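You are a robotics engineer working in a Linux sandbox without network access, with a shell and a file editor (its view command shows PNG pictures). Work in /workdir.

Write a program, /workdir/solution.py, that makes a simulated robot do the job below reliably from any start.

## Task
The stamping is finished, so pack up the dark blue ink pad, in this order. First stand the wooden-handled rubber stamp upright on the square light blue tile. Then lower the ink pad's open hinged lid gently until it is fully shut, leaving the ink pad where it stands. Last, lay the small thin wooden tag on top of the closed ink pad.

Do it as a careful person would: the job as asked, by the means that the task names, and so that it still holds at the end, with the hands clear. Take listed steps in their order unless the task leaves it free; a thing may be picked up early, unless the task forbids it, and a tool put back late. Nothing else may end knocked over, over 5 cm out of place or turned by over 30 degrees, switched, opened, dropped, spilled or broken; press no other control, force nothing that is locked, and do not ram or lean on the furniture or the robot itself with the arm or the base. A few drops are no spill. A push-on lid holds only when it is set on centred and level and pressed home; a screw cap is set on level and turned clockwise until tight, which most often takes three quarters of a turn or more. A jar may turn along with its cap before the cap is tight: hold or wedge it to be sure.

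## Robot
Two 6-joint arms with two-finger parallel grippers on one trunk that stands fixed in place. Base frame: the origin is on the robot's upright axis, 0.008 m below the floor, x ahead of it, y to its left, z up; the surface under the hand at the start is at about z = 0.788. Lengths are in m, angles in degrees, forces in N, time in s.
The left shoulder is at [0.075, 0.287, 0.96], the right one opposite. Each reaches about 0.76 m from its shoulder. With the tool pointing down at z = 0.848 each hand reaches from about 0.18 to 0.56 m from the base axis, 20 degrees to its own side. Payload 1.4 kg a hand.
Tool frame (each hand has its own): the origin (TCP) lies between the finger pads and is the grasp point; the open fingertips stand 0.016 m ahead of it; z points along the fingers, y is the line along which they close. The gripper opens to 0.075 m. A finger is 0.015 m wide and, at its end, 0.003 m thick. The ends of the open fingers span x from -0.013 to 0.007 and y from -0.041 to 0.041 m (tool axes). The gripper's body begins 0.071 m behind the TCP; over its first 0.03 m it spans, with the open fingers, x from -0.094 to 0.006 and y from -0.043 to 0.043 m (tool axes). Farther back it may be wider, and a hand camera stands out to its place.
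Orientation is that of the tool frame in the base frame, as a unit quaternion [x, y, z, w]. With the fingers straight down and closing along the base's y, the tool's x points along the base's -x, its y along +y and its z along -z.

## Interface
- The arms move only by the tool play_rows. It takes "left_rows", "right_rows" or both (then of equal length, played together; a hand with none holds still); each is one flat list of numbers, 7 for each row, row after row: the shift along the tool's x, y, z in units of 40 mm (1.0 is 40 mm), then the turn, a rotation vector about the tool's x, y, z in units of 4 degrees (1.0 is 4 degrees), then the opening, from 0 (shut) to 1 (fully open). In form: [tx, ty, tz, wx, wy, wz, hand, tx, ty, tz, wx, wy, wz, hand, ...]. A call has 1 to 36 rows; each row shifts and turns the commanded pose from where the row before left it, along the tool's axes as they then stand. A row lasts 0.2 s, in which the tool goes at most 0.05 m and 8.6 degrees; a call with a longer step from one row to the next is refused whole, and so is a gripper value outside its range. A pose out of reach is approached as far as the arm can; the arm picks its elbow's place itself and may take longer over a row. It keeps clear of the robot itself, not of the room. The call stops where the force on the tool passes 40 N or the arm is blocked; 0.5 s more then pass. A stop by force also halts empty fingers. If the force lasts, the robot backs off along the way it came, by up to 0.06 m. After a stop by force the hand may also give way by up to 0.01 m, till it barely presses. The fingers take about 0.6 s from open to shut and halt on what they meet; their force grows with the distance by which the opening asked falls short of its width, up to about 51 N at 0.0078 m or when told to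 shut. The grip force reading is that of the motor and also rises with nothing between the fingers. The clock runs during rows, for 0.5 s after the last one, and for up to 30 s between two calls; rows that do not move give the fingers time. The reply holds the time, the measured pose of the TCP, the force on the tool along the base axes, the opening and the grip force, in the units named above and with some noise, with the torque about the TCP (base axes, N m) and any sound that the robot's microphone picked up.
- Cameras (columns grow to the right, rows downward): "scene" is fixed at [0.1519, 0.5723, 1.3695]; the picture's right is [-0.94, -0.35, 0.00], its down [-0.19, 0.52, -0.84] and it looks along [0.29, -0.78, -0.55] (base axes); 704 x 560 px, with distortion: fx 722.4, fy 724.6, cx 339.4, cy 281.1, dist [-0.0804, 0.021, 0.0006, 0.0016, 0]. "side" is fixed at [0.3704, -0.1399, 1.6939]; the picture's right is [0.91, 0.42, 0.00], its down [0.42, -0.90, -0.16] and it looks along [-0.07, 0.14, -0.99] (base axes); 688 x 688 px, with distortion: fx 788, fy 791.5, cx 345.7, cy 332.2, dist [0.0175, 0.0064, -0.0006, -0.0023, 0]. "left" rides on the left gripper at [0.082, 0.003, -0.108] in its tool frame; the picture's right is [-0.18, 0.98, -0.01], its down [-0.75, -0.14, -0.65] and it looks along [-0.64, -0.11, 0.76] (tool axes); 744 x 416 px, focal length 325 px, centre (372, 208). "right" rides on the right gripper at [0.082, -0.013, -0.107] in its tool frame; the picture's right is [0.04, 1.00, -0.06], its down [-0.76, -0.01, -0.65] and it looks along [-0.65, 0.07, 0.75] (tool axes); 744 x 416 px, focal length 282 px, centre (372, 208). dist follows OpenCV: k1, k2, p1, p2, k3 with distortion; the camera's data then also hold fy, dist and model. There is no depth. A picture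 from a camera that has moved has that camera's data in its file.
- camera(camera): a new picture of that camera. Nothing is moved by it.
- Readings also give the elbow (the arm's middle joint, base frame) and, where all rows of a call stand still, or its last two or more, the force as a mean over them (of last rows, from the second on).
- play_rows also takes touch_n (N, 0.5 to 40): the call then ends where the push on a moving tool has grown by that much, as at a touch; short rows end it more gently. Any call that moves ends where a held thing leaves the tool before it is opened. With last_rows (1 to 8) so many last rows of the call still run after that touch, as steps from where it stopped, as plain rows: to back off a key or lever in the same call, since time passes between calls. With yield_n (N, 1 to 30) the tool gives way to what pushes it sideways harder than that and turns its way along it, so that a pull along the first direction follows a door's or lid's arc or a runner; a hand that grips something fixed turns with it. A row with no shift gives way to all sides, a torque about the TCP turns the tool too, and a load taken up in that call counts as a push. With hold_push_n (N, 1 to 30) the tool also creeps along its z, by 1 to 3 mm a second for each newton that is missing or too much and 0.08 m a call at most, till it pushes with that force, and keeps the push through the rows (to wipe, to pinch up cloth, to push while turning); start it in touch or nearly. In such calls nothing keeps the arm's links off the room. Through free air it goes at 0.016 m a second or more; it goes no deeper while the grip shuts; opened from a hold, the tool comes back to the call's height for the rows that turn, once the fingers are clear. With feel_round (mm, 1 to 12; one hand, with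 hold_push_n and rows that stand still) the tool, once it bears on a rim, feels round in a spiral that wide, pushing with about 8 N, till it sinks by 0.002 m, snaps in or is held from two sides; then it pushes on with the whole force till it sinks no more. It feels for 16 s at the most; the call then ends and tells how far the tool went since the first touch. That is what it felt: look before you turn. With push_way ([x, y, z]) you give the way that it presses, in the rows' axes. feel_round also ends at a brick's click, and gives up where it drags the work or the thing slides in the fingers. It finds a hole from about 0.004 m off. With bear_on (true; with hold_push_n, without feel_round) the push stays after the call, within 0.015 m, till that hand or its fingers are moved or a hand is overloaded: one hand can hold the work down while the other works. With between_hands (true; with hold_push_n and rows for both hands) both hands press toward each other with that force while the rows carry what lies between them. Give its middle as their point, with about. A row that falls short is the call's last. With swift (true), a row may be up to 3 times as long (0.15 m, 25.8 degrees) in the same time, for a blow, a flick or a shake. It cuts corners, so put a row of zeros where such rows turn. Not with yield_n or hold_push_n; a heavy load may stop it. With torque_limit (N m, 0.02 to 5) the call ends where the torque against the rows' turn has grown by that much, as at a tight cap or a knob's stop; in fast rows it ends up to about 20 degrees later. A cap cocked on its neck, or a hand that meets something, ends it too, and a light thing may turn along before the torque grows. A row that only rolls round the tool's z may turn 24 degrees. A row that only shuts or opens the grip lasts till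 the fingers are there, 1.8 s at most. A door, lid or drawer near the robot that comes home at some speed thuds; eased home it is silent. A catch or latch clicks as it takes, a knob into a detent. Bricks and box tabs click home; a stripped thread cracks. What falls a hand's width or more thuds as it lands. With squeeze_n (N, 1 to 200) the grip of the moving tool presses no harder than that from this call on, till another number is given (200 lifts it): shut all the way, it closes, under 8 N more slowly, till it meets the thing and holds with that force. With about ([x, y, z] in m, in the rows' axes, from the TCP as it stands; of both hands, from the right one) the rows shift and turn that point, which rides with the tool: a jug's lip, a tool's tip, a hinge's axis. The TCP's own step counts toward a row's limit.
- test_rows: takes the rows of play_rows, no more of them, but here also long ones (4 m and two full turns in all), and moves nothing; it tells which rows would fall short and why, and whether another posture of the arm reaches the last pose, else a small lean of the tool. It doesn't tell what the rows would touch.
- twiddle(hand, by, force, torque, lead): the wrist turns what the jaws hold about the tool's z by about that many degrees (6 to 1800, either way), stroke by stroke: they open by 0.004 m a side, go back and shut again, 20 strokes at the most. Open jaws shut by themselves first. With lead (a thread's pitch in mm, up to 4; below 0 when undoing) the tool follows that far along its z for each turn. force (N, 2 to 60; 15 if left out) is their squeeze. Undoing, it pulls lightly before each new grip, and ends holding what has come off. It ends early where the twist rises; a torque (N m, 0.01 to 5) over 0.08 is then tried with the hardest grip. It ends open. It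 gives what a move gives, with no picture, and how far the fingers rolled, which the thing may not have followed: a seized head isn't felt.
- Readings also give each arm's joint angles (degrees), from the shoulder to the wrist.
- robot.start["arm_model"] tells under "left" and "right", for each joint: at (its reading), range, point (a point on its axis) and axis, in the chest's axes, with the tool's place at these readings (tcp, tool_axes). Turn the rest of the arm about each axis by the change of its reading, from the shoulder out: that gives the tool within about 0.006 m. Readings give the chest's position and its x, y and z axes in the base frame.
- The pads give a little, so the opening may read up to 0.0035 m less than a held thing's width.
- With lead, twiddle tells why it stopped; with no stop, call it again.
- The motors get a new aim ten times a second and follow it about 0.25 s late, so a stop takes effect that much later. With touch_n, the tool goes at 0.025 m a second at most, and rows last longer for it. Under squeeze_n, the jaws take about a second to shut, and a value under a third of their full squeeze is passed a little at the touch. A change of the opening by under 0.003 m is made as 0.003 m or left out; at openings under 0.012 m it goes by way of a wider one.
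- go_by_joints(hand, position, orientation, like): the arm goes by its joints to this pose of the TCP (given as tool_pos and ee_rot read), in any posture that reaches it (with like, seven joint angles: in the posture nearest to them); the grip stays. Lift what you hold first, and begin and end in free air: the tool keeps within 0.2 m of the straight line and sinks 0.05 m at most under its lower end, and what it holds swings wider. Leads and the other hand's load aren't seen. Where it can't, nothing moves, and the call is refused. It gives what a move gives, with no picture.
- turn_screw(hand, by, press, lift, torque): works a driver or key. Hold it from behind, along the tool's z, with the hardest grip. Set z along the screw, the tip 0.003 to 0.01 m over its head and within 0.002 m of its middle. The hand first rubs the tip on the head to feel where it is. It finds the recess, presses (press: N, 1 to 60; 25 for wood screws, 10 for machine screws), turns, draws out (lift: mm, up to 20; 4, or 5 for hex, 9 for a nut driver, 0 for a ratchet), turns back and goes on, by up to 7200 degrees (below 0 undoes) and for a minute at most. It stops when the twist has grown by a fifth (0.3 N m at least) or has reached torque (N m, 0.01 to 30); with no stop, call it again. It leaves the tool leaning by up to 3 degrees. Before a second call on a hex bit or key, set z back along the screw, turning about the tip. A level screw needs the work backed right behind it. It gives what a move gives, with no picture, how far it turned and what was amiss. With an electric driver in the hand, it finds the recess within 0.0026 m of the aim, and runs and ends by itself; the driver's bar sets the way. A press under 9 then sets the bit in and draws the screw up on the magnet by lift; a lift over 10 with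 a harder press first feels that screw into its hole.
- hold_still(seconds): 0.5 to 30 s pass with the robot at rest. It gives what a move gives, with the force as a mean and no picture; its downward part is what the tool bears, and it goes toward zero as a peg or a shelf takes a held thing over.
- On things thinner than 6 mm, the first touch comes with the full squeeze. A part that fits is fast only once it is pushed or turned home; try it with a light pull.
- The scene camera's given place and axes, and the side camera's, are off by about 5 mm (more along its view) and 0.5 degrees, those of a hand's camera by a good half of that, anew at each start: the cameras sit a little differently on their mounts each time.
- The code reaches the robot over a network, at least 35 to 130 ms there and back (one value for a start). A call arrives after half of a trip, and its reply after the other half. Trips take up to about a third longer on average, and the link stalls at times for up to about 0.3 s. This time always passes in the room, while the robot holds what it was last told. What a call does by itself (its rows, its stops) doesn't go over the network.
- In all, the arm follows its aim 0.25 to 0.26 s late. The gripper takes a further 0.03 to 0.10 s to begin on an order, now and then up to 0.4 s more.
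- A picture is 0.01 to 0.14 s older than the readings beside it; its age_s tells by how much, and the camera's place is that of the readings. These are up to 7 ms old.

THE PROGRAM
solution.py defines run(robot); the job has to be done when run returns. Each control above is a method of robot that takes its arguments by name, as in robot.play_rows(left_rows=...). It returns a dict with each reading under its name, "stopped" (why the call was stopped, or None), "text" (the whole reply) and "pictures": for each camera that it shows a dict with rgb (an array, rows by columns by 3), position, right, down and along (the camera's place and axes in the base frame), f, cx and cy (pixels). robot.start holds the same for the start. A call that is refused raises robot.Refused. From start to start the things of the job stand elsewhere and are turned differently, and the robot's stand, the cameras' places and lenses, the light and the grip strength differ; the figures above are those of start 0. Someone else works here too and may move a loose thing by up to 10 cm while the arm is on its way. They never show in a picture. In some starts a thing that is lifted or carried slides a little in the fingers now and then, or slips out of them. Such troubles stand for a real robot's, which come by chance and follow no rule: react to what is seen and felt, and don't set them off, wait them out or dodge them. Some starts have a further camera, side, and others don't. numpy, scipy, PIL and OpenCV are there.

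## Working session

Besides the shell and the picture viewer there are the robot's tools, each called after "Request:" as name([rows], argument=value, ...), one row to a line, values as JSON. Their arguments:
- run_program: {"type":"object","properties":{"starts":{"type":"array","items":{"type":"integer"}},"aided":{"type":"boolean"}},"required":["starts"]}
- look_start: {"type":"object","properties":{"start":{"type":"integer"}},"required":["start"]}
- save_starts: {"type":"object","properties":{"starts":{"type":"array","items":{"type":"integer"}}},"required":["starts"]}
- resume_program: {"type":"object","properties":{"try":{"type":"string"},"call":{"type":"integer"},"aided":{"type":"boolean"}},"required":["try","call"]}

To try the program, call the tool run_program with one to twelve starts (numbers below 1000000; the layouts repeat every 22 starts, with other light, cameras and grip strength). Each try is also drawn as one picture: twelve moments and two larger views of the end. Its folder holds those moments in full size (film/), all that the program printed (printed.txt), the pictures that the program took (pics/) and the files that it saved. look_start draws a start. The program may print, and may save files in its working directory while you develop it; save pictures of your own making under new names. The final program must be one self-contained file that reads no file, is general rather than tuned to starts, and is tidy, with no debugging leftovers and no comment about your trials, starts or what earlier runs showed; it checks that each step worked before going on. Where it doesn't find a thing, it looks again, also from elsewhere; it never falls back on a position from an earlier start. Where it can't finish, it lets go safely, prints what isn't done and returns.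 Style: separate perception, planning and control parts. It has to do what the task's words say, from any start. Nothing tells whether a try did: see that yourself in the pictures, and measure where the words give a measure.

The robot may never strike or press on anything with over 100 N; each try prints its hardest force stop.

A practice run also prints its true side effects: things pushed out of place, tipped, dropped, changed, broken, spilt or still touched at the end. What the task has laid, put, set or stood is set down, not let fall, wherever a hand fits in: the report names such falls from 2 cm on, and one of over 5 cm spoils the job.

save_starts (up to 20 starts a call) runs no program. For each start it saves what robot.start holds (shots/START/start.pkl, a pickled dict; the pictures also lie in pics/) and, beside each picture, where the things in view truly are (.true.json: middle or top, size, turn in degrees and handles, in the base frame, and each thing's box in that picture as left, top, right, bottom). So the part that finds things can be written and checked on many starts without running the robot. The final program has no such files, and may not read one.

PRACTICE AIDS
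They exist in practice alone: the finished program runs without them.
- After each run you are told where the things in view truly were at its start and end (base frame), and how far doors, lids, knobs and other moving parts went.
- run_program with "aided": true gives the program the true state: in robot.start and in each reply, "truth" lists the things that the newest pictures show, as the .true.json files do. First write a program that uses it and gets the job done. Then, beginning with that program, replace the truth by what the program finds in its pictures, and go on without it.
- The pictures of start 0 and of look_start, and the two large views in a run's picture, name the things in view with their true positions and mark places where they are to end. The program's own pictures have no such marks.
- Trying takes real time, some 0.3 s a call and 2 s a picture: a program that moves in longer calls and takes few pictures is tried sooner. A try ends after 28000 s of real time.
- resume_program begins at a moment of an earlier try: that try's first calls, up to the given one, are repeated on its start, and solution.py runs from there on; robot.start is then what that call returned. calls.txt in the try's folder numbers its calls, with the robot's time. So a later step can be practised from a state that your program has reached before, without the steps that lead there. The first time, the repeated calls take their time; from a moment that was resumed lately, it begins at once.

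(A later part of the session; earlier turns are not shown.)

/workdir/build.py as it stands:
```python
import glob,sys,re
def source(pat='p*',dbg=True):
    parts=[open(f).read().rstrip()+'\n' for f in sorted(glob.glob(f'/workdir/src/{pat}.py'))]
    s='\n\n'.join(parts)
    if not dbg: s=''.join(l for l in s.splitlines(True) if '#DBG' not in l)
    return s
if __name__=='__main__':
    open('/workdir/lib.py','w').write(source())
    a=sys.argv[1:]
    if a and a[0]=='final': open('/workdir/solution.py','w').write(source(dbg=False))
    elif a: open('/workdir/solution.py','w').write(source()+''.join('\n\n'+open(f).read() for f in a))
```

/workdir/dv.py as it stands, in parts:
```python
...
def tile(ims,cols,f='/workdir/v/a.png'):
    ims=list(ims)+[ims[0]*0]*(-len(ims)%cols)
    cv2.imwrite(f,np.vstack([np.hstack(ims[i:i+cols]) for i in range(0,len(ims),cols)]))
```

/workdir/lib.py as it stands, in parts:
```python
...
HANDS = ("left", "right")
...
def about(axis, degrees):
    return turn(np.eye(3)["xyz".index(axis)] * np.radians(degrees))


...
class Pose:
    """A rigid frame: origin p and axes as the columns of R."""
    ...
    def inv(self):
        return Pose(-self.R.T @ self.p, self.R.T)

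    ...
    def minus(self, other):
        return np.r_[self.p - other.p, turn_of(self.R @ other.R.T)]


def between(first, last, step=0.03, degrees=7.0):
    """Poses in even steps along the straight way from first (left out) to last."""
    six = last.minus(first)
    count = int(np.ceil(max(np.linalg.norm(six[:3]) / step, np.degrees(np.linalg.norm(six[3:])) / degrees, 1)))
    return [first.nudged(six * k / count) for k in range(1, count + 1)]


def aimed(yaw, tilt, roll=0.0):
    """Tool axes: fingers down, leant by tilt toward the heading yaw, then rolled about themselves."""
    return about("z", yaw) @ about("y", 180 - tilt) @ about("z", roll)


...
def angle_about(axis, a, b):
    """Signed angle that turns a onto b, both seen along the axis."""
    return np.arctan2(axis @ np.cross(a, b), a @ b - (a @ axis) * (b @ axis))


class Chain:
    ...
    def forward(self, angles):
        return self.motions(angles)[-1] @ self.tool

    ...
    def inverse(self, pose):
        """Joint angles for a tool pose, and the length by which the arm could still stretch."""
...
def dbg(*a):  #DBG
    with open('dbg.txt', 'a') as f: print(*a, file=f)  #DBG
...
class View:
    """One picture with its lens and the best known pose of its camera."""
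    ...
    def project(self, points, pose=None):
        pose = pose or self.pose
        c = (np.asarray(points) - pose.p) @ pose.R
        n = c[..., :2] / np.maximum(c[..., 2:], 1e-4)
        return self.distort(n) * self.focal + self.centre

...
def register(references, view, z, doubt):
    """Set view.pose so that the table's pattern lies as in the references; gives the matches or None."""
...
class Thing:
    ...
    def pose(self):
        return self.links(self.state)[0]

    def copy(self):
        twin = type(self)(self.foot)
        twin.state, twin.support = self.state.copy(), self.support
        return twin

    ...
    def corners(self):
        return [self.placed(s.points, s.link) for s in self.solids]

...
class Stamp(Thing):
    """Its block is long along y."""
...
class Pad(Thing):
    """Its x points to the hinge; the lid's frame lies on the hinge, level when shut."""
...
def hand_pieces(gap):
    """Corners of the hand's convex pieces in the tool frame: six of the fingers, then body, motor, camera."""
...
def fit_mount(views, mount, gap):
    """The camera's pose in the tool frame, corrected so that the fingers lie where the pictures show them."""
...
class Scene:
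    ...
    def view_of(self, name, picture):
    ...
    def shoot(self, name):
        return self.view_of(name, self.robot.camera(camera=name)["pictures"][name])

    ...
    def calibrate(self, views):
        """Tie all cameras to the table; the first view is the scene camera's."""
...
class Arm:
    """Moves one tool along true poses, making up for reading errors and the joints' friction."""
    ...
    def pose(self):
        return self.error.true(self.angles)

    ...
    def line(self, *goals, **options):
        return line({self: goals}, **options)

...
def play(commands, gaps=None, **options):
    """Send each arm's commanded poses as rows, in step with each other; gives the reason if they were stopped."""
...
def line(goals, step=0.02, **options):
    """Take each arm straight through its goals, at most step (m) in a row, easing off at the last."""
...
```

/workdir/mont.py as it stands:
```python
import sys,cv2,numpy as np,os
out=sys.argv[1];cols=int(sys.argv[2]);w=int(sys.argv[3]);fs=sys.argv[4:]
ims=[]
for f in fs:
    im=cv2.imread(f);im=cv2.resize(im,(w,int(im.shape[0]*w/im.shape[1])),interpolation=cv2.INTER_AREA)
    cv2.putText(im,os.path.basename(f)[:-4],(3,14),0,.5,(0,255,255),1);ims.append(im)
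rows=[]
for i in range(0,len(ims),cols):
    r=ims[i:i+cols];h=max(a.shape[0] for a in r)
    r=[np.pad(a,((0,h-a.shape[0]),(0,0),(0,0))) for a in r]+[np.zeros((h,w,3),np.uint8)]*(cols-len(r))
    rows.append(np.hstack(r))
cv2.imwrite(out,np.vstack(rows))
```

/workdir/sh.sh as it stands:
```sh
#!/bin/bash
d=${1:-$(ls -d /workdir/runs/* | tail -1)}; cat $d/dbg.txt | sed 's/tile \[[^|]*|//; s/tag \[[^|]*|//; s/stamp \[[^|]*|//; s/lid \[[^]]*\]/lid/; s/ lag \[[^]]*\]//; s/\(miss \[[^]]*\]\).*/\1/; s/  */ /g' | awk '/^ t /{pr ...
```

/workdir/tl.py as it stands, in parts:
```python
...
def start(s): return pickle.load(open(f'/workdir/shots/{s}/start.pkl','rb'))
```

```bash
cd /workdir && ./sh.sh runs/010_start7 | head -14 | cut -c1-330; cd runs/010_start7/pics; ls *.png | tr '\n' ' '; python3 ../../../mont.py ../../../v/a.png 2 744 000_scene.png 000_side.png $(ls 0[0-9][0-9]_*.png | grep -v ^000 | sed -n '1p;2p;6p;7p')
```

```text
0.7876171509550237 0.787 [(array([689.1, 44.5, 787.6]), 0.953125), (array([715.1, 44.5, 801.6]), 0.9912280701754386), (array([589.4, -40.7, 787.6]), 0.9257425742574258), (array([517.4, 254.9, 787.6]), 0.9876543209876543)] 
 t 4.1 l 9 [ 238.5 330. 1020.8] F [-0.5 -0.1 0.6] gap 74.9   miss [-1.5 0. 0.8 0.1 -0.2 -0.1] 
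 t 7.6 r 15 [655.4 34.1 881.8] F [-2.2 -1.3 0.1] gap 74.9   miss [-2.8 -0.6 0.3 -0.3 0.4 0. ] 
 t 8.8 r 2 [655.7 34.7 882.5] F [-1.6 -1.1 0.8] gap 55.0  look right (26, 13, 0.76) False [ 0. 0. 0. -0. -0. 0.] 
 t 12.1 r 11 [712. 44.5 860.5] F [ 3.8 2.8 -0.8] gap 55.0   miss [-0.1 -0.1 3.4 0.1 -0.1 -0.2] 
 t 13.5 r 4 [712. 44.5 857.5] F [-4.1 -2.2 1. ] gap 55.0   miss [-0.2 -0. 0.4 -0.1 -0.1 0. ] look right 0 False [ 0. 0. 0. 0. -0. -0.]  TRUE lid 180.0| pad [0.693, 0.041, 0.794] (-90.0, 0)| 
 t 18.0 r 2 [710.6 44. 853.1] F [-5.2 -3.1 0.5] gap 0.0   TRUE lid 180.0| pad [0.693, 0.041, 0.794] (-90.0, 0)| 
 t 20.9 r 12 [680.5 43.8 859.8] F [ 0.5 0.6 -0.1] gap 0.0   miss [-1.6 -0.6 -7.3 -0.3 0.5 -0. ] look right 0 False [ 0. 0. 0. -0. 0. 0.]  TRUE lid 180.0| pad [0.693, 0.041, 0.794] (-90.0, 0)| 
 t 24.2 r 12 [589.2 -40.9 865.4] F [1.5 0.8 0.7] gap 0.0   miss [-0.3 -0.2 -1.5 -0.2 0. -0.2] look right (310, 286, 0.09) True [-1.5 0.5 -3.5 -0.1 0.3 1.1]  TRUE lid 180.0| pad [0.693, 0.041, 0.794] (-90.0, 0)| 
 t 27.0 r 9 [588.6 -41.5 845.2] F [ 3.9 3.1 -1.5] gap 0.0   miss [-0.8 -0.8 -0.7 -0.2 0.1 0.1]  TRUE lid 180.0| pad [0.693, 0.041, 0.794] (-90.0, 0)| 
 t 28.8 r 5 [589. -40. 846.5] F [ 1. 0.4 -0.4] gap 60.0  
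 t 31.3 r 10 [552. -47.7 902.9] F [-2.5 -2.3 -0.4] gap 60.0   miss [-1.4 -0.5 -2.3 -0.1 0. 0.1] look right (325, 311, 0.07) True [ 0.3 -0.7 0.3 -0. -0.1 -0.1]  TRUE lid 180.0| pad [0.693, 0.041, 0.794] (-90.0, 0)| rise 0.02 [[10.0, 55.0, 50.0, 0.237, 0.024, 0.006], [0.0, 55.0, 50.0, 0.186, 0.034, 0.004]] 
 t 38.1 l 26 [738.5 123.1 818.4] F [-3.4 0.7 -1.5] gap 0.0  
 t 38.1 r 26 [737.8 -33.7 811.9] F [-3.3 -1.1 -1. ] gap 0.0   miss [ 0.5 -0.3 3.5 -0.2 -0.2 0.1]  miss [-0.4 -0.5 -3. 0.1 0.1 -0.2] look left 0 False [ 0. 0. 0. 0. -0. 0.] look right 0 False [ 0. 0. 0. 0. -0. -0.] pad [690.6 42.5 787.6] 184.6265054697633 0.25862068965517243 
000_left.png 000_right.png 000_scene.png 000_side.png 005_right.png 009_right.png 013_right.png 015_right.png 020_right.png 023_left.png 024_right.png 030_left.png 031_right.png 032_scene.png 
```

View /workdir/v/a.png

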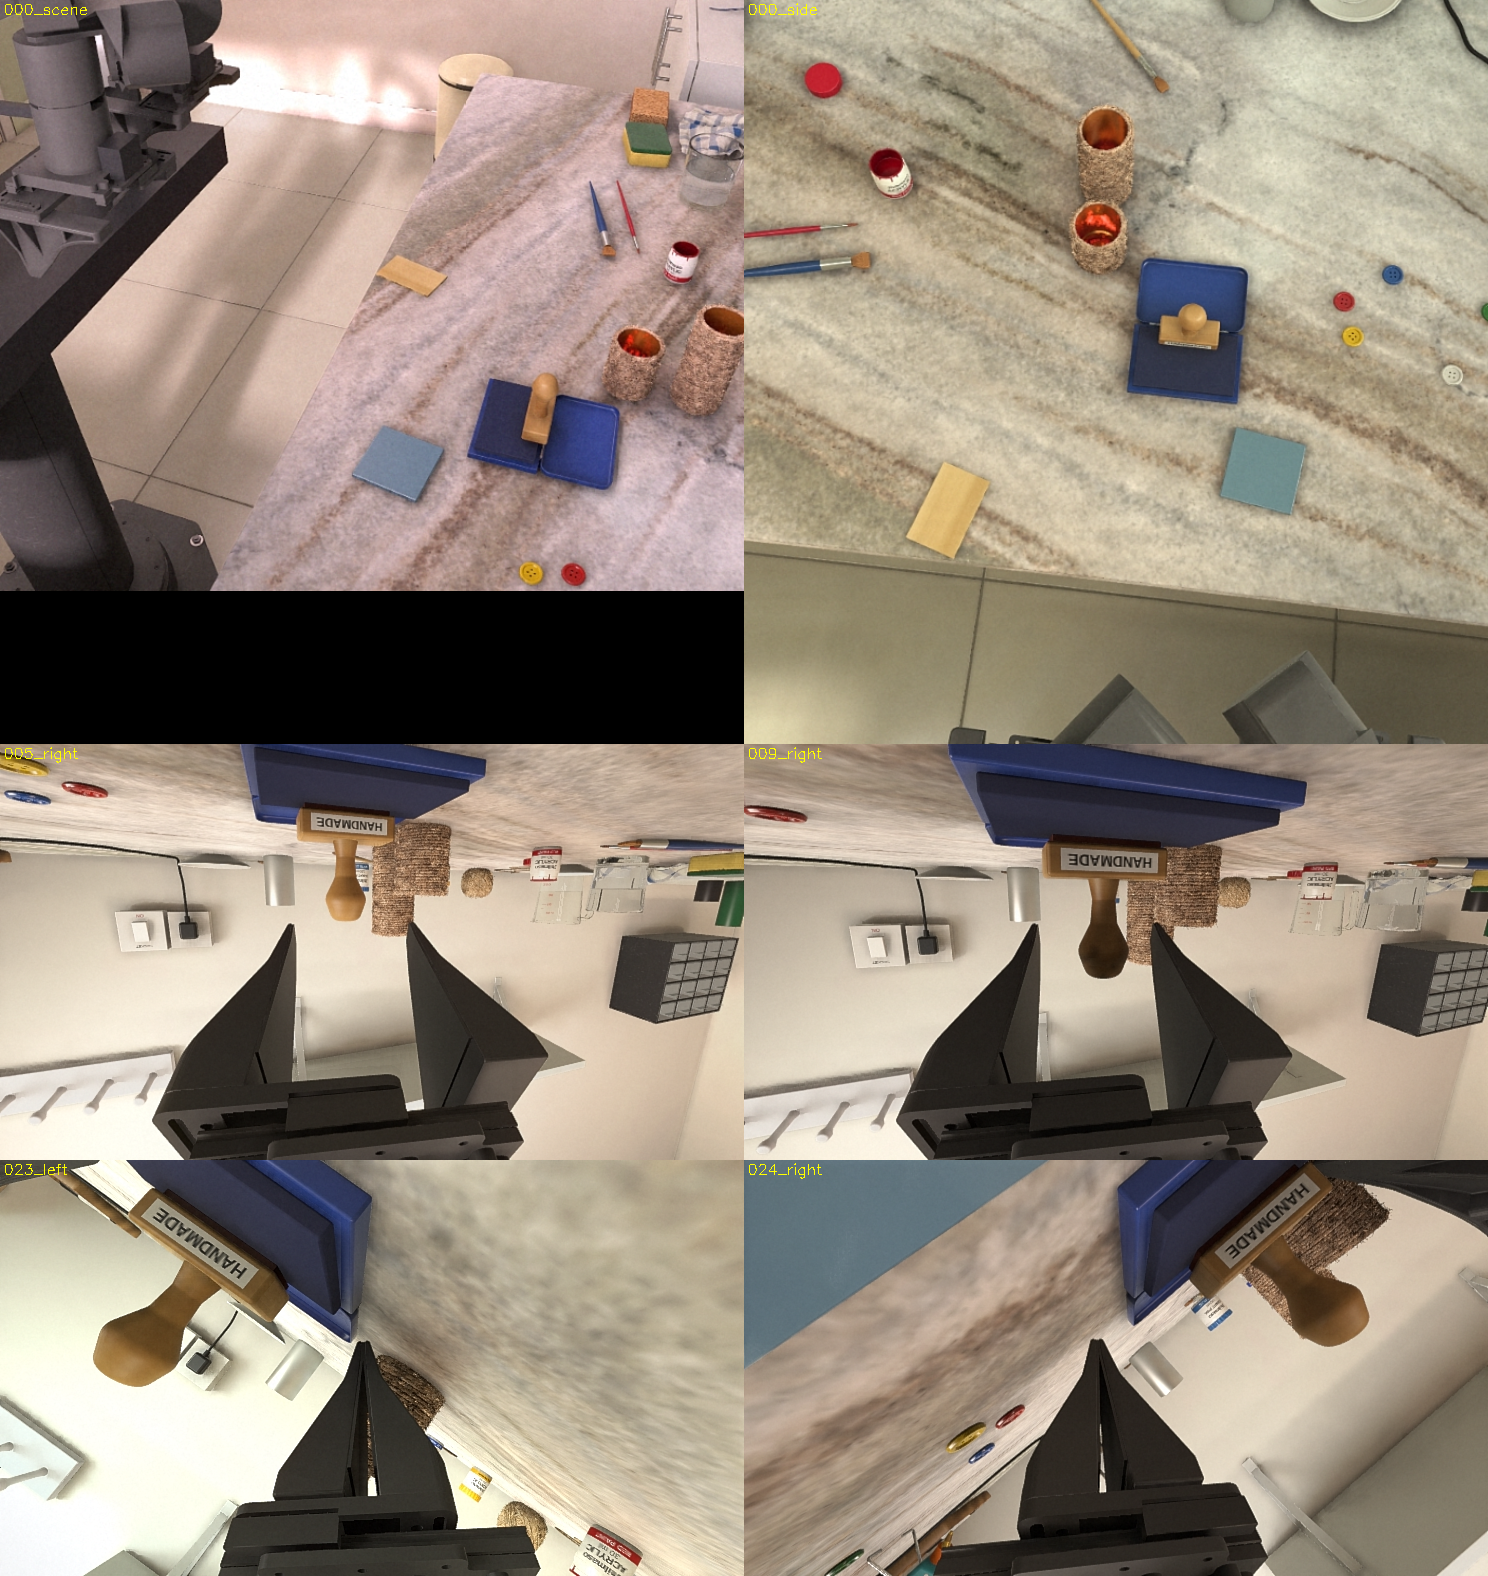

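```bash
cd /workdir && cat tl.py; cat > t1.py <<'EOF'
from lib import *
import json
from PIL import Image
def pic(d,n):
    j=json.load(open(f'{d}/pics/{n}.json'));j['rgb']=np.array(Image.open(f'{d}/pics/{n}.png').convert('RGB'));return j
if __name__=='__main__':
  d='runs/010_start7'
  from tl import *
  st=start(7)
  for s,names in (('right',['005','009','013','015','020','024','031']),('left',['023','030'])):
    rd=Pose(st[s+'_tool_pos'],Rotation.from_quat(st[s+'_ee_rot']).as_matrix())
    m=rd.inv()@View(s,st['pictures'][s]).given
    for n in names:
        T=View(s,pic(d,n+'_'+s)).given@m.inv();print(s,n,T.p*1e3,T.R[:,2]*100)
  print(st['arm_model']['right'])
EOF
python3 t1.py; head -9 runs/010_start7/dbg.txt | cut -c1-250
```

```text
import json,glob,pickle,os
def truth(s):
    T={}
    oth=[]
    for f in glob.glob(f'/workdir/shots/{s}/pics/*.true.json'):
        for t in json.load(open(f))['things']:
            if t['name'] in ('rubber stamp','drip tile','ink pad lid','wooden tag','ink pad'): T[t['name']]=t
            else:
                k=(t['name'],tuple(t.get('centre',t.get('top',[]))),tuple(t.get('size',[])))
                if k not in oth: oth.append(k)
    return T,oth
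def start(s): return pickle.load(open(f'/workdir/shots/{s}/start.pkl','rb'))
right 005 [646.1  38.2 906. ] [ 92.   22.3 -32.1]
right 009 [702.2  47.9 882.3] [ 92.3  22.1 -31.4]
right 013 [671.1  47.6 884.1] [ 92.   22.  -32.5]
right 015 [579.9 -37.  888.6] [ 92.4  21.8 -31.6]
right 020 [544.4 -44.7 929.4] [ 92.7  20.8 -31.3]
right 024 [732.3 -34.  840. ] [ 80.2  35.9 -47.8]
right 031 [730.2 -19.4 831.2] [ 80.4  36.5 -47. ]
left 023 [739.4 118.8 826.9] [ 75.9 -36.5 -53.9]
left 030 [747.8 110.  817.3] [ 76.8 -34.9 -53.7]
{'at': [42.89, 15.31, 0.0, 77.0, 83.66, 89.53, 42.89], 'range': [[-148.0, 173.0], [-88.0, 118.0], [0.0, 0.0], [2.0, 175.0], [-88.0, 88.0], [2.0, 178.0], [-118.0, 118.0]], 'point': [[0.06, -0.3, -0.0409], [0.0746, -0.2864, 0.0], [0.0746, -0.2864, 0.0], [0.1257, -0.2389, 0.2546], [0.3068, -0.0707, 0.3047], [0.3395, -0.0403, 0.2337], [0.3123, -0.0653, 0.1957]], 'axis': [[0.0, 0.0, 1.0], [-0.6806, 0.7326, 0.0], [0.0, 0.0, 0.0], [-0.6806, 0.7326, 0.0], [-0.6806, 0.7326, 0.0], [-0.7308, -0.6789, -0.0702], [0.0458, 0.0539, -0.9975]], 'slides': [False, False, False, False, False, False, False], 'tcp': [0.2743, -0.0582, 0.063], 'tool_axes': [[-0.9989, 0.0009, -0.0459], [-0.0016, 0.9986, 0.0538], [0.0458, 0.0539, -0.9975]]}
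0.7876171509550237 0.787 [(array([689.1,  44.5, 787.6]), 0.953125), (array([715.1,  44.5, 801.6]), 0.9912280701754386), (array([589.4, -40.7, 787.6]), 0.9257425742574258), (array([517.4, 254.9, 787.6]), 0.9876543209876543)]
 t 4.1 l 9 [ 238.5  330.  1020.8] lag [-0.   0.5 -0.1 -0.1 -0.1  0.1] F [-0.5 -0.1  0.6] gap 74.9 
   miss [-1.5  0.   0.8  0.1 -0.2 -0.1] [ 0.  -0.5  0.1  0.1  0.1 -0.1] [-1. -1.  1. -1. -1. -1.]
 t 7.6 r 15 [655.4  34.1 881.8] lag [-0.1  0.5 -0.6 -0.5 -0.1 -0.1] F [-2.2 -1.3  0.1] gap 74.9 
   miss [-2.8 -0.6  0.3 -0.3  0.4  0. ] [ 0.1 -0.5  0.6  0.5  0.1  0.1] [-1.  1. -1. -1. -1. -1.]
 t 8.8 r 2 [655.7  34.7 882.5] lag [-0.1  0.5 -0.6 -0.3  0.  -0.1] F [-1.6 -1.1  0.8] gap 55.0 
look right (26, 13, 0.76) False [ 0.  0.  0. -0. -0.  0.]
 t 12.1 r 11 [712.   44.5 860.5] lag [-0.   0.4 -0.2 -0.1 -0.2 -0.1] F [ 3.8  2.8 -0.8] gap 55.0 
   miss [-0.1 -0.1  3.4  0.1 -0.1 -0.2] [ 0.  -0.4  0.2  0.1  0.2  0.1] [-1.  1. -1.  1. -1. -1.]
```

```bash
cd /workdir && cat dv.py; cat > t2.py <<'EOF'
from t1 import *
from tl import *
from dv import *
d='runs/010_start7';st=start(7);s='right'
rd=Pose(st[s+'_tool_pos'],Rotation.from_quat(st[s+'_ee_rot']).as_matrix())
v0=View(s,st['pictures'][s]);m0=rd.inv()@v0.given;m=fit_mount([v0],m0,.075);print(m.minus(m0)*1e3,v0.focal)
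ims=[]
pad=Pad([.6891,.0445,.7876],0,lid=180);stp=Stamp([.7151,.0445,.8016],0)
for n,p in(('005',[.6557,.0347,.8825]),('009',[.712,.0445,.8575]),('013',[.6805,.0438,.8598])):
    v=View(s,pic(d,n+'_right'));T=Pose(p,aimed(10,66));v.pose=T@m
    im=v.rgb.copy()
    for c in pad.corners()+stp.corners()+[T@h for h in hand_pieces(.055 if n<'013' else 0)[:6]]:
        cv2.polylines(im,[cv2.convexHull(v.project(c).astype(np.int32))],True,(0,255,0),1)
    ims.append(im)
Image.fromarray(np.vstack(ims)).save('v/a.png')
EOF
python3 t2.py
```

```text
from lib import *
def overlay(view,things,centre=None,half=0.085,size=450,gamma=.8):
    c=view.project(things[0].foot+[0,0,.02] if centre is None else np.array(centre)); dist=np.linalg.norm(things[0].foot-view.pose.p)
    h=half*view.focal[0]/dist; k=size/2/h
    M=np.array([[k,0,size/2-k*c[0]],[0,k,size/2-k*c[1]]])
    im=cv2.warpAffine(((view.rgb[:,:,::-1]/255)**gamma*255).astype(np.uint8),M,(size,size),flags=cv2.INTER_CUBIC)
    for t in things:
        px=outline(t,view,[o for o in things if o is not t])[2]
        for p in px: cv2.circle(im,tuple(((p*k+M[:,2])*16).astype(int)),14,(0,255,0) if t.hue==BLUE else (0,0,255),-1,cv2.LINE_AA,4)
    return im
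def tile(ims,cols,f='/workdir/v/a.png'):
    ims=list(ims)+[ims[0]*0]*(-len(ims)%cols)
    cv2.imwrite(f,np.vstack([np.hstack(ims[i:i+cols]) for i in range(0,len(ims),cols)]))
[ 0.7  2.7  0.1  0.4  1.2 -4. ] [292.9 292.9]
```

View /workdir/v/a.png

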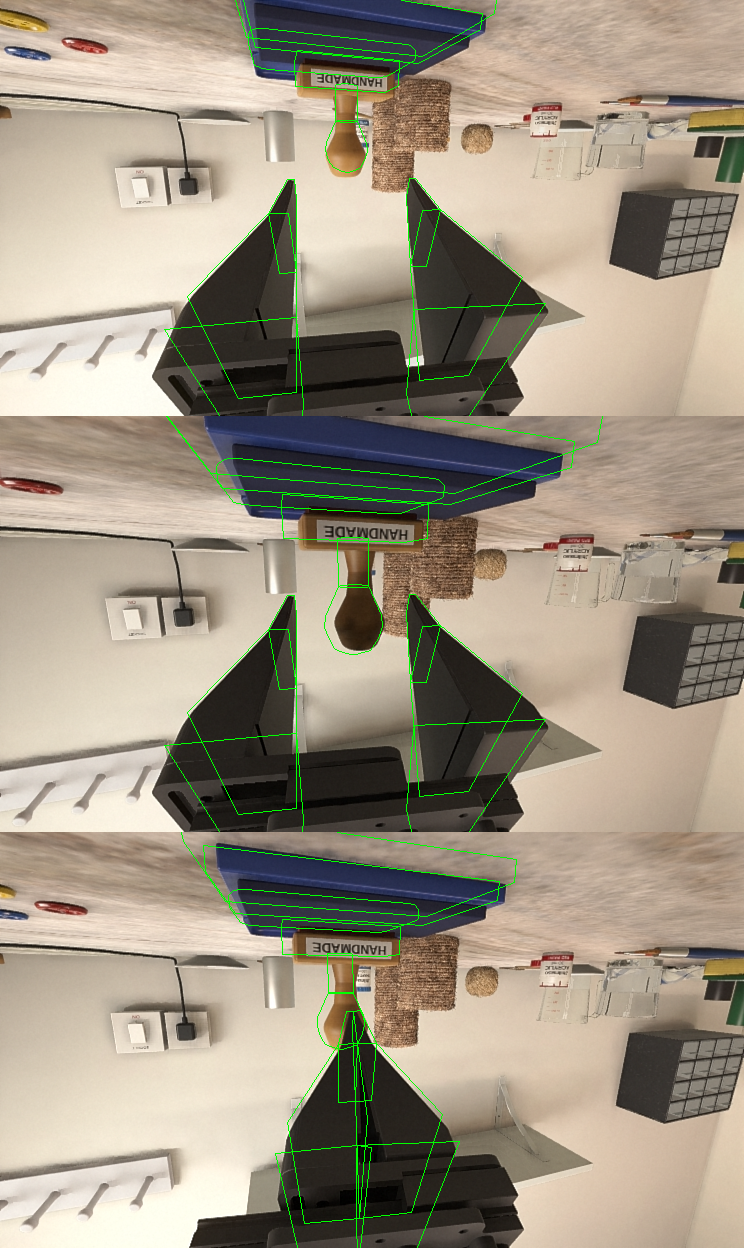

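```bash
cd /workdir && cat > t2.py <<'EOF'
from t1 import *
from tl import *
from dv import *
import lib
lib.dbg=lambda *a:None
d='runs/010_start7';st=start(7);s='right'
class R: start=st
arms={s:Arm(R,s) for s in HANDS};sc=Scene(R,arms)
vs=[sc.view_of(n,st['pictures'][n]) for n in ('scene','left','right','side')];sc.calibrate(vs)
for v in vs: print(v.name,getattr(v,'dbg',0),v.pose.minus(v.given)*np.repeat((1e3,57.3),3))
print(arms['right'].error.x*np.r_[[57.3]*6,[1e3]*6,[57.3]*3])
m=sc.mounts[s]
ims=[]
pad=Pad([.6891,.0445,.7876],0,lid=180);stp=Stamp([.7151,.0445,.8016],0)
for n,p in(('005',[.6557,.0347,.8825]),('009',[.712,.0445,.8575]),('015',[.5892,-.0409,.8654]),('020',[.552,-.0477,.9029])):
    v=View(s,pic(d,n+'_right'));T=Pose(p,aimed(10,66));v.pose=T@m
    ok=register(sc.references,v,sc.z,(.015,.05));print(n,getattr(v,'dbg',0),ok is not None,(v.pose@m.inv()).minus(T)*np.repeat((1e3,57.3),3))
    im=v.rgb.copy()
    for c in pad.corners()+stp.corners():
        cv2.polylines(im,[cv2.convexHull(v.project(c).astype(np.int32))],True,(0,255,0),1)
    ims.append(im[:,:,::-1])
tile(ims,2)
EOF
python3 t2.py
```

```text
scene 0 [-3.2  2.6 -3.  -0.1  0.  -0.1]
left [(220, 33, 0.85), (53, 44, 0.16), (55, 51, 0.11)] [ 2.4  7.9  2.6  1.3  1.8 -0.7]
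right [(267, 62, 0.24), (82, 60, 0.16), (63, 53, 0.13)] [12.6 -0.8  5.2 -5.8  3.3  0.9]
side [(274, 216, 0.19), (231, 214, 0.11), (231, 216, 0.09)] [-4.4 -1.9  3.5 -0.2 -0.   0.1]
[-0.1  0.4  0.4  5.4  2.  -1.  -0.8  0.4 -0.1 19.  11.1  1.2 -0.1  0.1  0. ]
005 [(77, 56, 0.27), (234, 202, 0.1), (238, 226, 0.08)] True [-7.5 -2.3 -3.8 -0.4  0.7  1.4]
009 [(36, 20, 0.24), (121, 83, 0.1), (211, 196, 0.09)] True [-17.2  -7.6  -3.9  -0.4   0.5   1. ]
015 [(116, 94, 0.41), (282, 267, 0.13), (310, 286, 0.09)] True [-1.5  0.5 -3.5 -0.3  0.3  1.2]
020 [(67, 65, 0.24), (216, 206, 0.09), (325, 308, 0.07)] True [ 0.4 -0.7  0.2 -0.1 -0.1  0.4]
```

View /workdir/v/a.png

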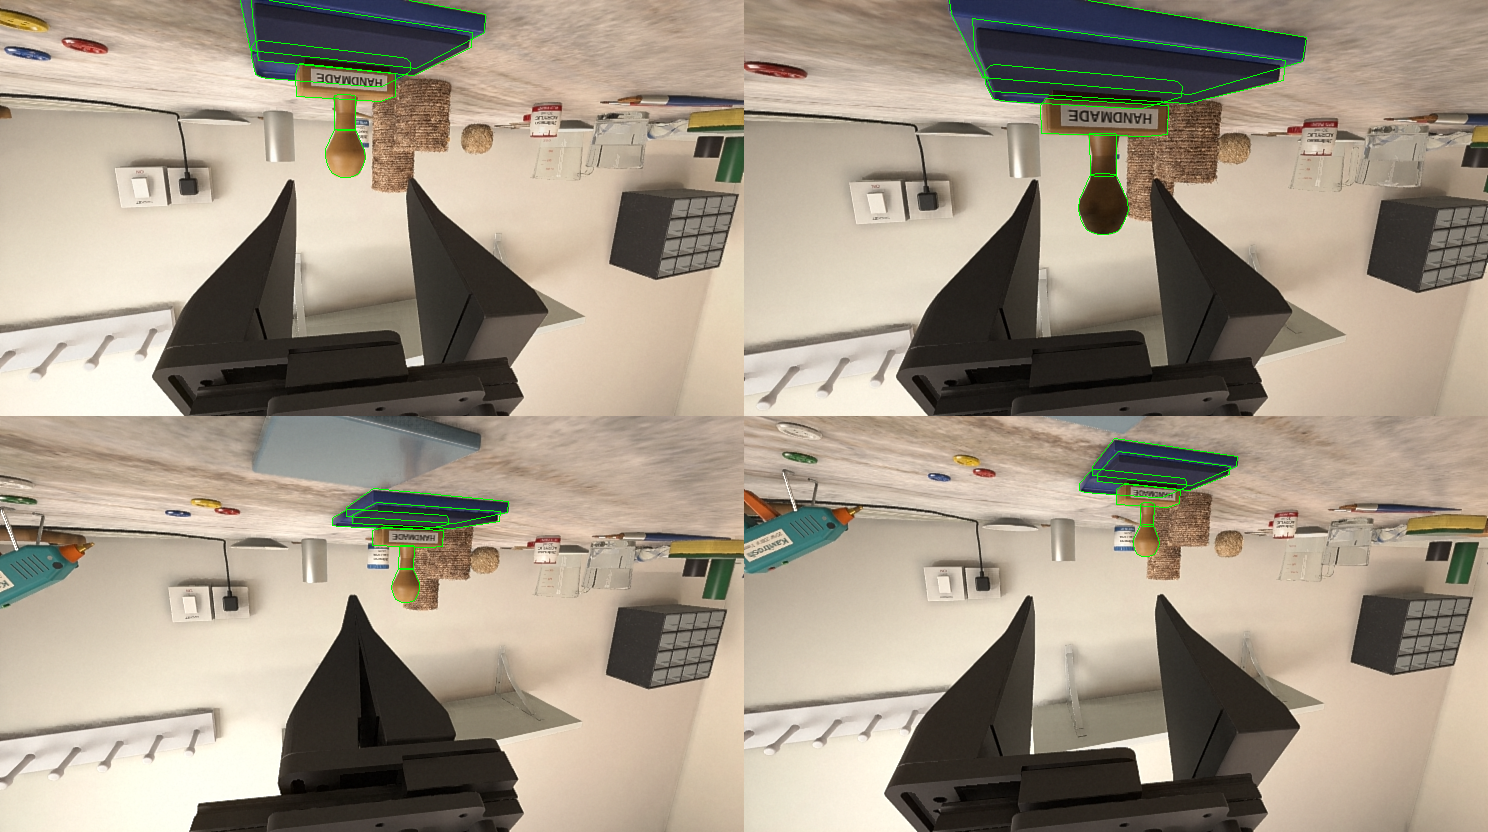

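```bash
cd /workdir && cat > e5.py <<'EOF'
import pickle
def run(robot):
    arms={s:Arm(robot,s) for s in HANDS}
    sc=Scene(robot,arms)
    vs=[sc.view_of(n,robot.start['pictures'][n]) for n in ('scene','left','right','side') if n in robot.start['pictures']]
    sc.calibrate(vs)
    data={s:[(v.angles,(v.pose@sc.mounts[s].inv()).p,(v.pose@sc.mounts[s].inv()).R) for v in vs if v.name==s] for s in HANDS}
    for s,a in arms.items():
        home=a.pose
        for el,t,ro,yaw,z in [(80,30,0,20,.98),(65,45,50,20,.97),(52,45,50,20,.97),(42,45,50,20,.97),(33,45,50,20,.97),(25,45,50,20,.97),(17,45,50,20,.97),(9,45,50,20,.97),(4,45,50,20,.97),(20,65,90,28,.95),(40,65,90,28,.95)]:
            yaw*=-a.sign;R=aimed(yaw,t,a.sign*ro)
            for r in np.arange(.3,.85,.0002):
                q,_=a.chain.inverse(Pose(np.r_[a.chain.points[0][:2],z]+about('z',yaw)[:,0]*r,R))
                if np.degrees(q[2]-a.chain.at[2]+angle_about(a.chain.axes[1],a.chain.upper,a.chain.fore))<el: break
            play({a:between(a.command,a.chain.forward(q),.03)})
            v=sc.shoot(s)
            if register(sc.references,v,sc.z,(.015,.05)):
                T=v.pose@sc.mounts[s].inv();data[s].append((v.angles,T.p,T.R))
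            dbg(np.degrees(q),np.degrees(a.angles),a.chain.forward(a.angles).minus(a.read)*1e3,v.dbg[-1] if hasattr(v,'dbg') else 0)
        a.line(home,step=.04)
    pickle.dump(data,open('data.pkl','wb'))
EOF
python3 build.py e5.py
```

```text
(no output)
```

Request:
run_program(starts=[7,17], aided=true)

```text
start 7: the program ran to its end; ended at 49 s after 46 calls; force stops 0; side effects: none; picture: runs/011_start7/film.png
truly, at the start (base frame, m): rubber stamp middle [0.719, 0.041, 0.835], turned -90.0 degrees; drip tile middle [0.594, -0.044, 0.79], turned 172.0 degrees; ink pad lid middle [0.766, 0.041, 0.79], turned to 180.0 degrees (shut 0.0, open 180.0); wooden tag middle [0.522, 0.252, 0.789], turned -17.0 degrees; ink pad middle [0.693, 0.041, 0.794], turned -90.0 degrees
truly, at the end (base frame, m): rubber stamp middle [0.719, 0.041, 0.835], turned -90.0 degrees; drip tile middle [0.594, -0.044, 0.79], turned 172.0 degrees; ink pad lid middle [0.766, 0.041, 0.79], turned to 180.0 degrees (shut 0.0, open 180.0); wooden tag middle [0.522, 0.252, 0.789], turned -17.0 degrees; ink pad middle [0.693, 0.041, 0.794], turned -90.0 degrees; button middle [0.742, -0.124, 0.789], turned -43.0 degrees; button middle [0.779, -0.113, 0.789], turned -97.0 degrees; short jute-wrapped can middle [0.806, 0.142, 0.82], turned -93.0 degrees; button middle [0.713, -0.223, 0.789], turned 81.0 degrees; button middle [0.814, -0.161, 0.789], turned 7.0 degrees; tall jute-wrapped can middle [0.88, 0.143, 0.845], turned -44.0 degrees; button middle [0.785, -0.262, 0.789], turned 24.0 degrees
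truly, parts that move: ink pad lid turns from 0 (shut) to 180 (open) degrees: 180 at the start, 180 to 180 on the way, 180 at the end; glue gun trigger turns from 0 (shut) to 24 (open) degrees: -0 at the start, -0 to -0 on the way, -0 at the end; loaded hot glue stick slides from 0 (shut) to 46 (open) mm: 0 at the start, 0 to 0 on the way, 0 at the end

start 17: the program ran to its end; ended at 61 s after 46 calls; force stops 0; side effects: none; picture: runs/011_start17/film.png
truly, at the start (base frame, m): rubber stamp middle [0.683, -0.051, 0.831], turned -91.0 degrees; drip tile middle [0.561, -0.164, 0.786], turned -111.0 degrees; ink pad lid middle [0.729, -0.052, 0.786], turned to 180.0 degrees (shut 0.0, open 180.0); wooden tag middle [0.489, 0.053, 0.785], turned -112.0 degrees; ink pad middle [0.656, -0.051, 0.79], turned -91.0 degrees
truly, at the end (base frame, m): rubber stamp middle [0.683, -0.051, 0.831], turned -91.0 degrees; drip tile middle [0.561, -0.164, 0.786], turned -111.0 degrees; ink pad lid middle [0.729, -0.052, 0.786], turned to 180.0 degrees (shut 0.0, open 180.0); wooden tag middle [0.489, 0.053, 0.785], turned -112.0 degrees; ink pad middle [0.656, -0.051, 0.79], turned -91.0 degrees
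truly, parts that move: ink pad lid turns from 0 (shut) to 180 (open) degrees: 180 at the start, 180 to 180 on the way, 180 at the end; glue gun trigger turns from 0 (shut) to 24 (open) degrees: -0 at the start, -0 to -0 on the way, -0 at the end
```

```bash
cd /workdir && grep -v '^ t' runs/011_start7/dbg.txt | tail -11; grep -c short runs/011_*/dbg.txt; cat > t3.py <<'EOF'
from lib import *
from tl import *
import lib
D=[]
for n in (7,17):
    st=start(n)
    class R: start=st
    for s,d in pickle.load(open(f'runs/011_start{n}/data.pkl','rb')).items():
        a=Arm(R,s);D.append((a.chain,[(q,Pose(p,r)) for q,p,r in d]))
if __name__=='__main__':
  for c,d in D:
    print()
    for q,T in d:
        el=np.degrees(q[2]-c.at[2]+angle_about(c.axes[1],c.upper,c.fore))
        qt,stt=c.inverse(T)
        print('%.0f'%el,np.degrees(qt-q),'pitch sum %.1f'%np.degrees((qt-q)[1:4].sum()),'radial %.1f'%((c.inverse(c.forward(q))[1]-stt)*1e3),(T.p-c.forward(q).p)*1e3)
EOF
python3 t3.py
```

```text
[ 24.2  31.   78.7  25.4  93.  -47. ] [42.6 15.3 77.2 83.1 89.6 42.1] [-0.  -0.5 -0.2 -1.1 -0.   0.6] (85, 73, 0.09)
[ 24.   39.1  65.7  30.2  92.8 -47.2] [42.6 15.3 77.2 83.1 89.6 42.1] [-0.  -0.5 -0.2 -1.1 -0.   0.6] (86, 76, 0.11)
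[ 23.8  45.   55.7  34.3  92.7 -47.3] [42.6 15.3 77.2 83.1 89.6 42.1] [-0.  -0.5 -0.2 -1.1 -0.   0.6] (85, 75, 0.11)
[ 23.7  50.   46.8  38.2  92.6 -47.4] [42.6 15.3 77.2 83.1 89.6 42.1] [-0.  -0.5 -0.2 -1.1 -0.   0.6] (86, 75, 0.1)
[ 23.6  54.5  38.7  42.   92.6 -47.4] [42.6 15.3 77.2 83.1 89.6 42.1] [-0.  -0.5 -0.2 -1.1 -0.   0.6] (76, 65, 0.08)
[ 23.6  58.7  30.5  45.8  92.5 -47.5] [42.6 15.3 77.2 83.1 89.6 42.1] [-0.  -0.5 -0.2 -1.1 -0.   0.6] (78, 68, 0.08)
[ 23.6  62.9  22.4  49.8  92.5 -47.5] [42.6 15.3 77.2 83.1 89.6 42.1] [-0.  -0.5 -0.2 -1.1 -0.   0.6] (77, 62, 0.09)
[ 23.6  65.7  16.7  52.6  92.5 -47.5] [42.6 15.3 77.2 83.1 89.6 42.1] [-0.  -0.5 -0.2 -1.1 -0.   0.6] (87, 73, 0.11)
[ 32.3  69.9  33.6  11.6  93.9 -88.2] [42.6 15.3 77.2 83.1 89.6 42.1] [-0.  -0.5 -0.2 -1.1 -0.   0.6] (85, 75, 0.11)
[ 32.5  59.6  53.7   1.8  94.1 -88.1] [42.6 15.3 77.2 83.1 89.6 42.1] [-0.  -0.5 -0.2 -1.1 -0.   0.6] (87, 74, 0.1)
   miss [ 1.7 -0.3 -1.   0.1 -0.2 -0.1] [-0.2 -0.   0.2 -0.4  0.1 -0.1] [ 1.  1. -1.  1. -1.  1.]
runs/011_start17/dbg.txt:0
runs/011_start7/dbg.txt:12

72 [-1.2  0.5 -0.2  1.9  0.  -2. ] pitch sum 2.2 radial 0.6 [-1.3  9.6 -0. ]
80 [-1.   1.  -1.4  3.1 -0.8 -1.8] pitch sum 2.7 radial 3.9 [-3.9  7.7 -3.1]
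66 [-1.   1.  -1.6  3.8 -0.8 -1.7] pitch sum 3.2 radial 3.9 [-2.3 10.  -7.2]
53 [-0.7  1.1 -1.9  3.9 -0.7 -1.7] pitch sum 3.0 radial 3.8 [-2.9  7.7 -6.7]
43 [-0.7  1.5 -2.4  4.1 -0.8 -1.6] pitch sum 3.2 radial 3.8 [-2.7  7.7 -8.4]
35 [-0.7  1.7 -3.1  4.5 -0.8 -1.6] pitch sum 3.1 radial 4.0 [-2.6  8.  -7.5]
26 [-0.6  1.8 -3.2  4.7 -0.8 -1.6] pitch sum 3.2 radial 3.1 [-4.   7.4 -8.7]
18 [-0.4  1.2 -1.8  4.  -0.8 -1.5] pitch sum 3.4 radial 1.2 [ -6.5   6.2 -10.3]
10 [ 0.1 -0.8  2.6  1.9 -0.8 -1.4] pitch sum 3.7 radial -1.2 [-11.1   1.7 -13.1]
7 [ 0.4 -2.2  5.5  0.4 -0.8 -1.3] pitch sum 3.7 radial -2.1 [-13.   -0.4 -13.8]
22 [-0.6  0.8 -1.2  4.  -0.7 -1.7] pitch sum 3.6 radial 1.0 [ -1.    7.7 -14.4]
40 [-0.8  1.6 -3.2  4.4 -0.7 -1.8] pitch sum 2.8 radial 4.7 [ 4.   6.9 -8.8]

63 [-0.9  6.1 -7.5  7.7  2.  -1.8] pitch sum 6.3 radial 16.8 [ 6.8 -9.8 -0.5]
63 [-0.6  6.  -7.4  7.7  1.9 -1.8] pitch sum 6.3 radial 16.5 [ 5.  -9.2 -0.4]
63 [-0.8  6.2 -7.7  8.   1.8 -1.9] pitch sum 6.4 radial 17.3 [ 5.7 -9.3  0. ]
63 [-0.6  5.6 -6.8  7.4  2.  -1.7] pitch sum 6.2 radial 15.2 [ 4.3 -9.6 -0.9]
63 [-0.8  6.  -7.6  8.   1.8 -1.9] pitch sum 6.4 radial 17.0 [ 5.2 -9.6  0.2]
63 [-0.7  5.4 -6.6  7.4  1.9 -1.9] pitch sum 6.2 radial 15.0 [  4.1 -10.3  -0.5]
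63 [-0.7  5.7 -7.   7.5  1.9 -1.9] pitch sum 6.3 radial 15.7 [ 4.7 -9.9 -0.5]
63 [-0.6  5.5 -6.6  7.3  2.  -1.8] pitch sum 6.2 radial 15.0 [ 4.4 -9.9 -1.2]
63 [-0.7  5.7 -6.9  7.4  1.9 -1.9] pitch sum 6.2 radial 15.5 [ 4.8 -9.9 -0.9]
63 [-0.7  5.9 -7.3  7.7  1.9 -1.8] pitch sum 6.3 radial 16.3 [ 5.1 -9.3 -0.5]
63 [-0.7  5.6 -6.8  7.5  1.9 -1.9] pitch sum 6.2 radial 15.4 [  4.4 -10.   -0.5]
63 [-0.7  5.8 -7.2  7.7  1.9 -1.8] pitch sum 6.3 radial 16.2 [ 4.8 -9.6 -0.3]

73 [ 1.3 -1.6  1.6 -2.3  1.3  1. ] pitch sum -2.4 radial -4.3 [ 0.  -3.9 -0.7]
80 [ 1.2 -2.1  1.9 -1.9  1.6  0.5] pitch sum -2.1 radial -5.5 [-2.7 -3.9  6.1]
65 [ 1.  -2.3  2.9 -2.3  1.8  0.5] pitch sum -1.6 radial -7.2 [-6.2 -2.8  7.4]
52 [ 1.1 -2.5  3.7 -2.8  1.8  0.4] pitch sum -1.7 radial -7.6 [-6.7 -4.2  7.3]
42 [ 1.2 -2.9  4.5 -3.2  1.8  0.4] pitch sum -1.7 radial -7.6 [-7.2 -5.4  7.5]
33 [ 1.2 -3.4  5.7 -3.9  1.7  0.4] pitch sum -1.6 radial -7.9 [-7.4 -5.6  6.8]
24 [ 1.2 -4.1  7.2 -4.6  1.7  0.3] pitch sum -1.5 radial -7.8 [-7.4 -5.5  6.4]
16 [ 1.2 -5.2  9.6 -5.9  1.7  0.3] pitch sum -1.5 radial -7.6 [-7.2 -5.7  6.2]
8 [ 0.3 -5.   9.8 -6.1  1.5  0.3] pitch sum -1.3 radial -4.8 [-1.   1.7  3.8]
5 [ 0.2 -5.1 10.  -6.3  1.5  0.3] pitch sum -1.3 radial -3.9 [-0.   1.6  4. ]
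21 [ 1.  -4.9  9.4 -5.9  2.1  0.1] pitch sum -1.3 radial -9.6 [-10.9  -1.3   6. ]
41 [ 1.  -2.9  5.9 -4.   2.1  0. ] pitch sum -1.0 radial -10.0 [-10.9  -0.3   3. ]

67 [ 0.3  1.3 -1.6  1.2  0.2 -2.4] pitch sum 1.0 radial 3.9 [ 0.9 -0.2  0.3]
79 [ 0.6  0.9 -1.2  1.6  0.3 -2.4] pitch sum 1.3 radial 3.3 [-1.7  1.2 -1.6]
65 [ 0.4  0.9 -1.5  2.2  0.6 -2.4] pitch sum 1.6 radial 3.5 [-1.   0.7 -2.4]
52 [ 0.6  1.1 -1.7  2.4  0.5 -2.4] pitch sum 1.7 radial 3.4 [-1.9  2.6 -3.2]
43 [ 0.6  1.2 -2.   2.5  0.5 -2.5] pitch sum 1.7 radial 3.2 [-2.3  3.5 -3.2]
33 [ 0.6  1.5 -2.7  2.9  0.4 -2.5] pitch sum 1.7 radial 3.3 [-2.4  3.9 -3.5]
24 [ 0.6  2.  -3.3  3.2  0.5 -2.4] pitch sum 1.8 radial 2.9 [-2.4  2.9 -5. ]
16 [ 0.6  2.5 -4.8  3.9  0.4 -2.4] pitch sum 1.6 radial 2.6 [-3.   3.7 -3.3]
7 [ 0.6  3.9 -7.   5.3  0.4 -2.5] pitch sum 2.1 radial 1.1 [-4.9  2.8 -7.5]
3 [ 0.6 -0.5  1.5  0.7  0.4 -2.5] pitch sum 1.6 radial -0.2 [-5.1  2.5 -4.8]
21 [ 0.2  1.6 -2.7  3.   0.5 -2.8] pitch sum 1.9 radial 2.0 [-1.2  1.1 -7.3]
40 [ 0.2  1.2 -1.5  2.4  0.5 -2.8] pitch sum 2.0 radial 2.3 [-0.9  1.1 -8.6]
```

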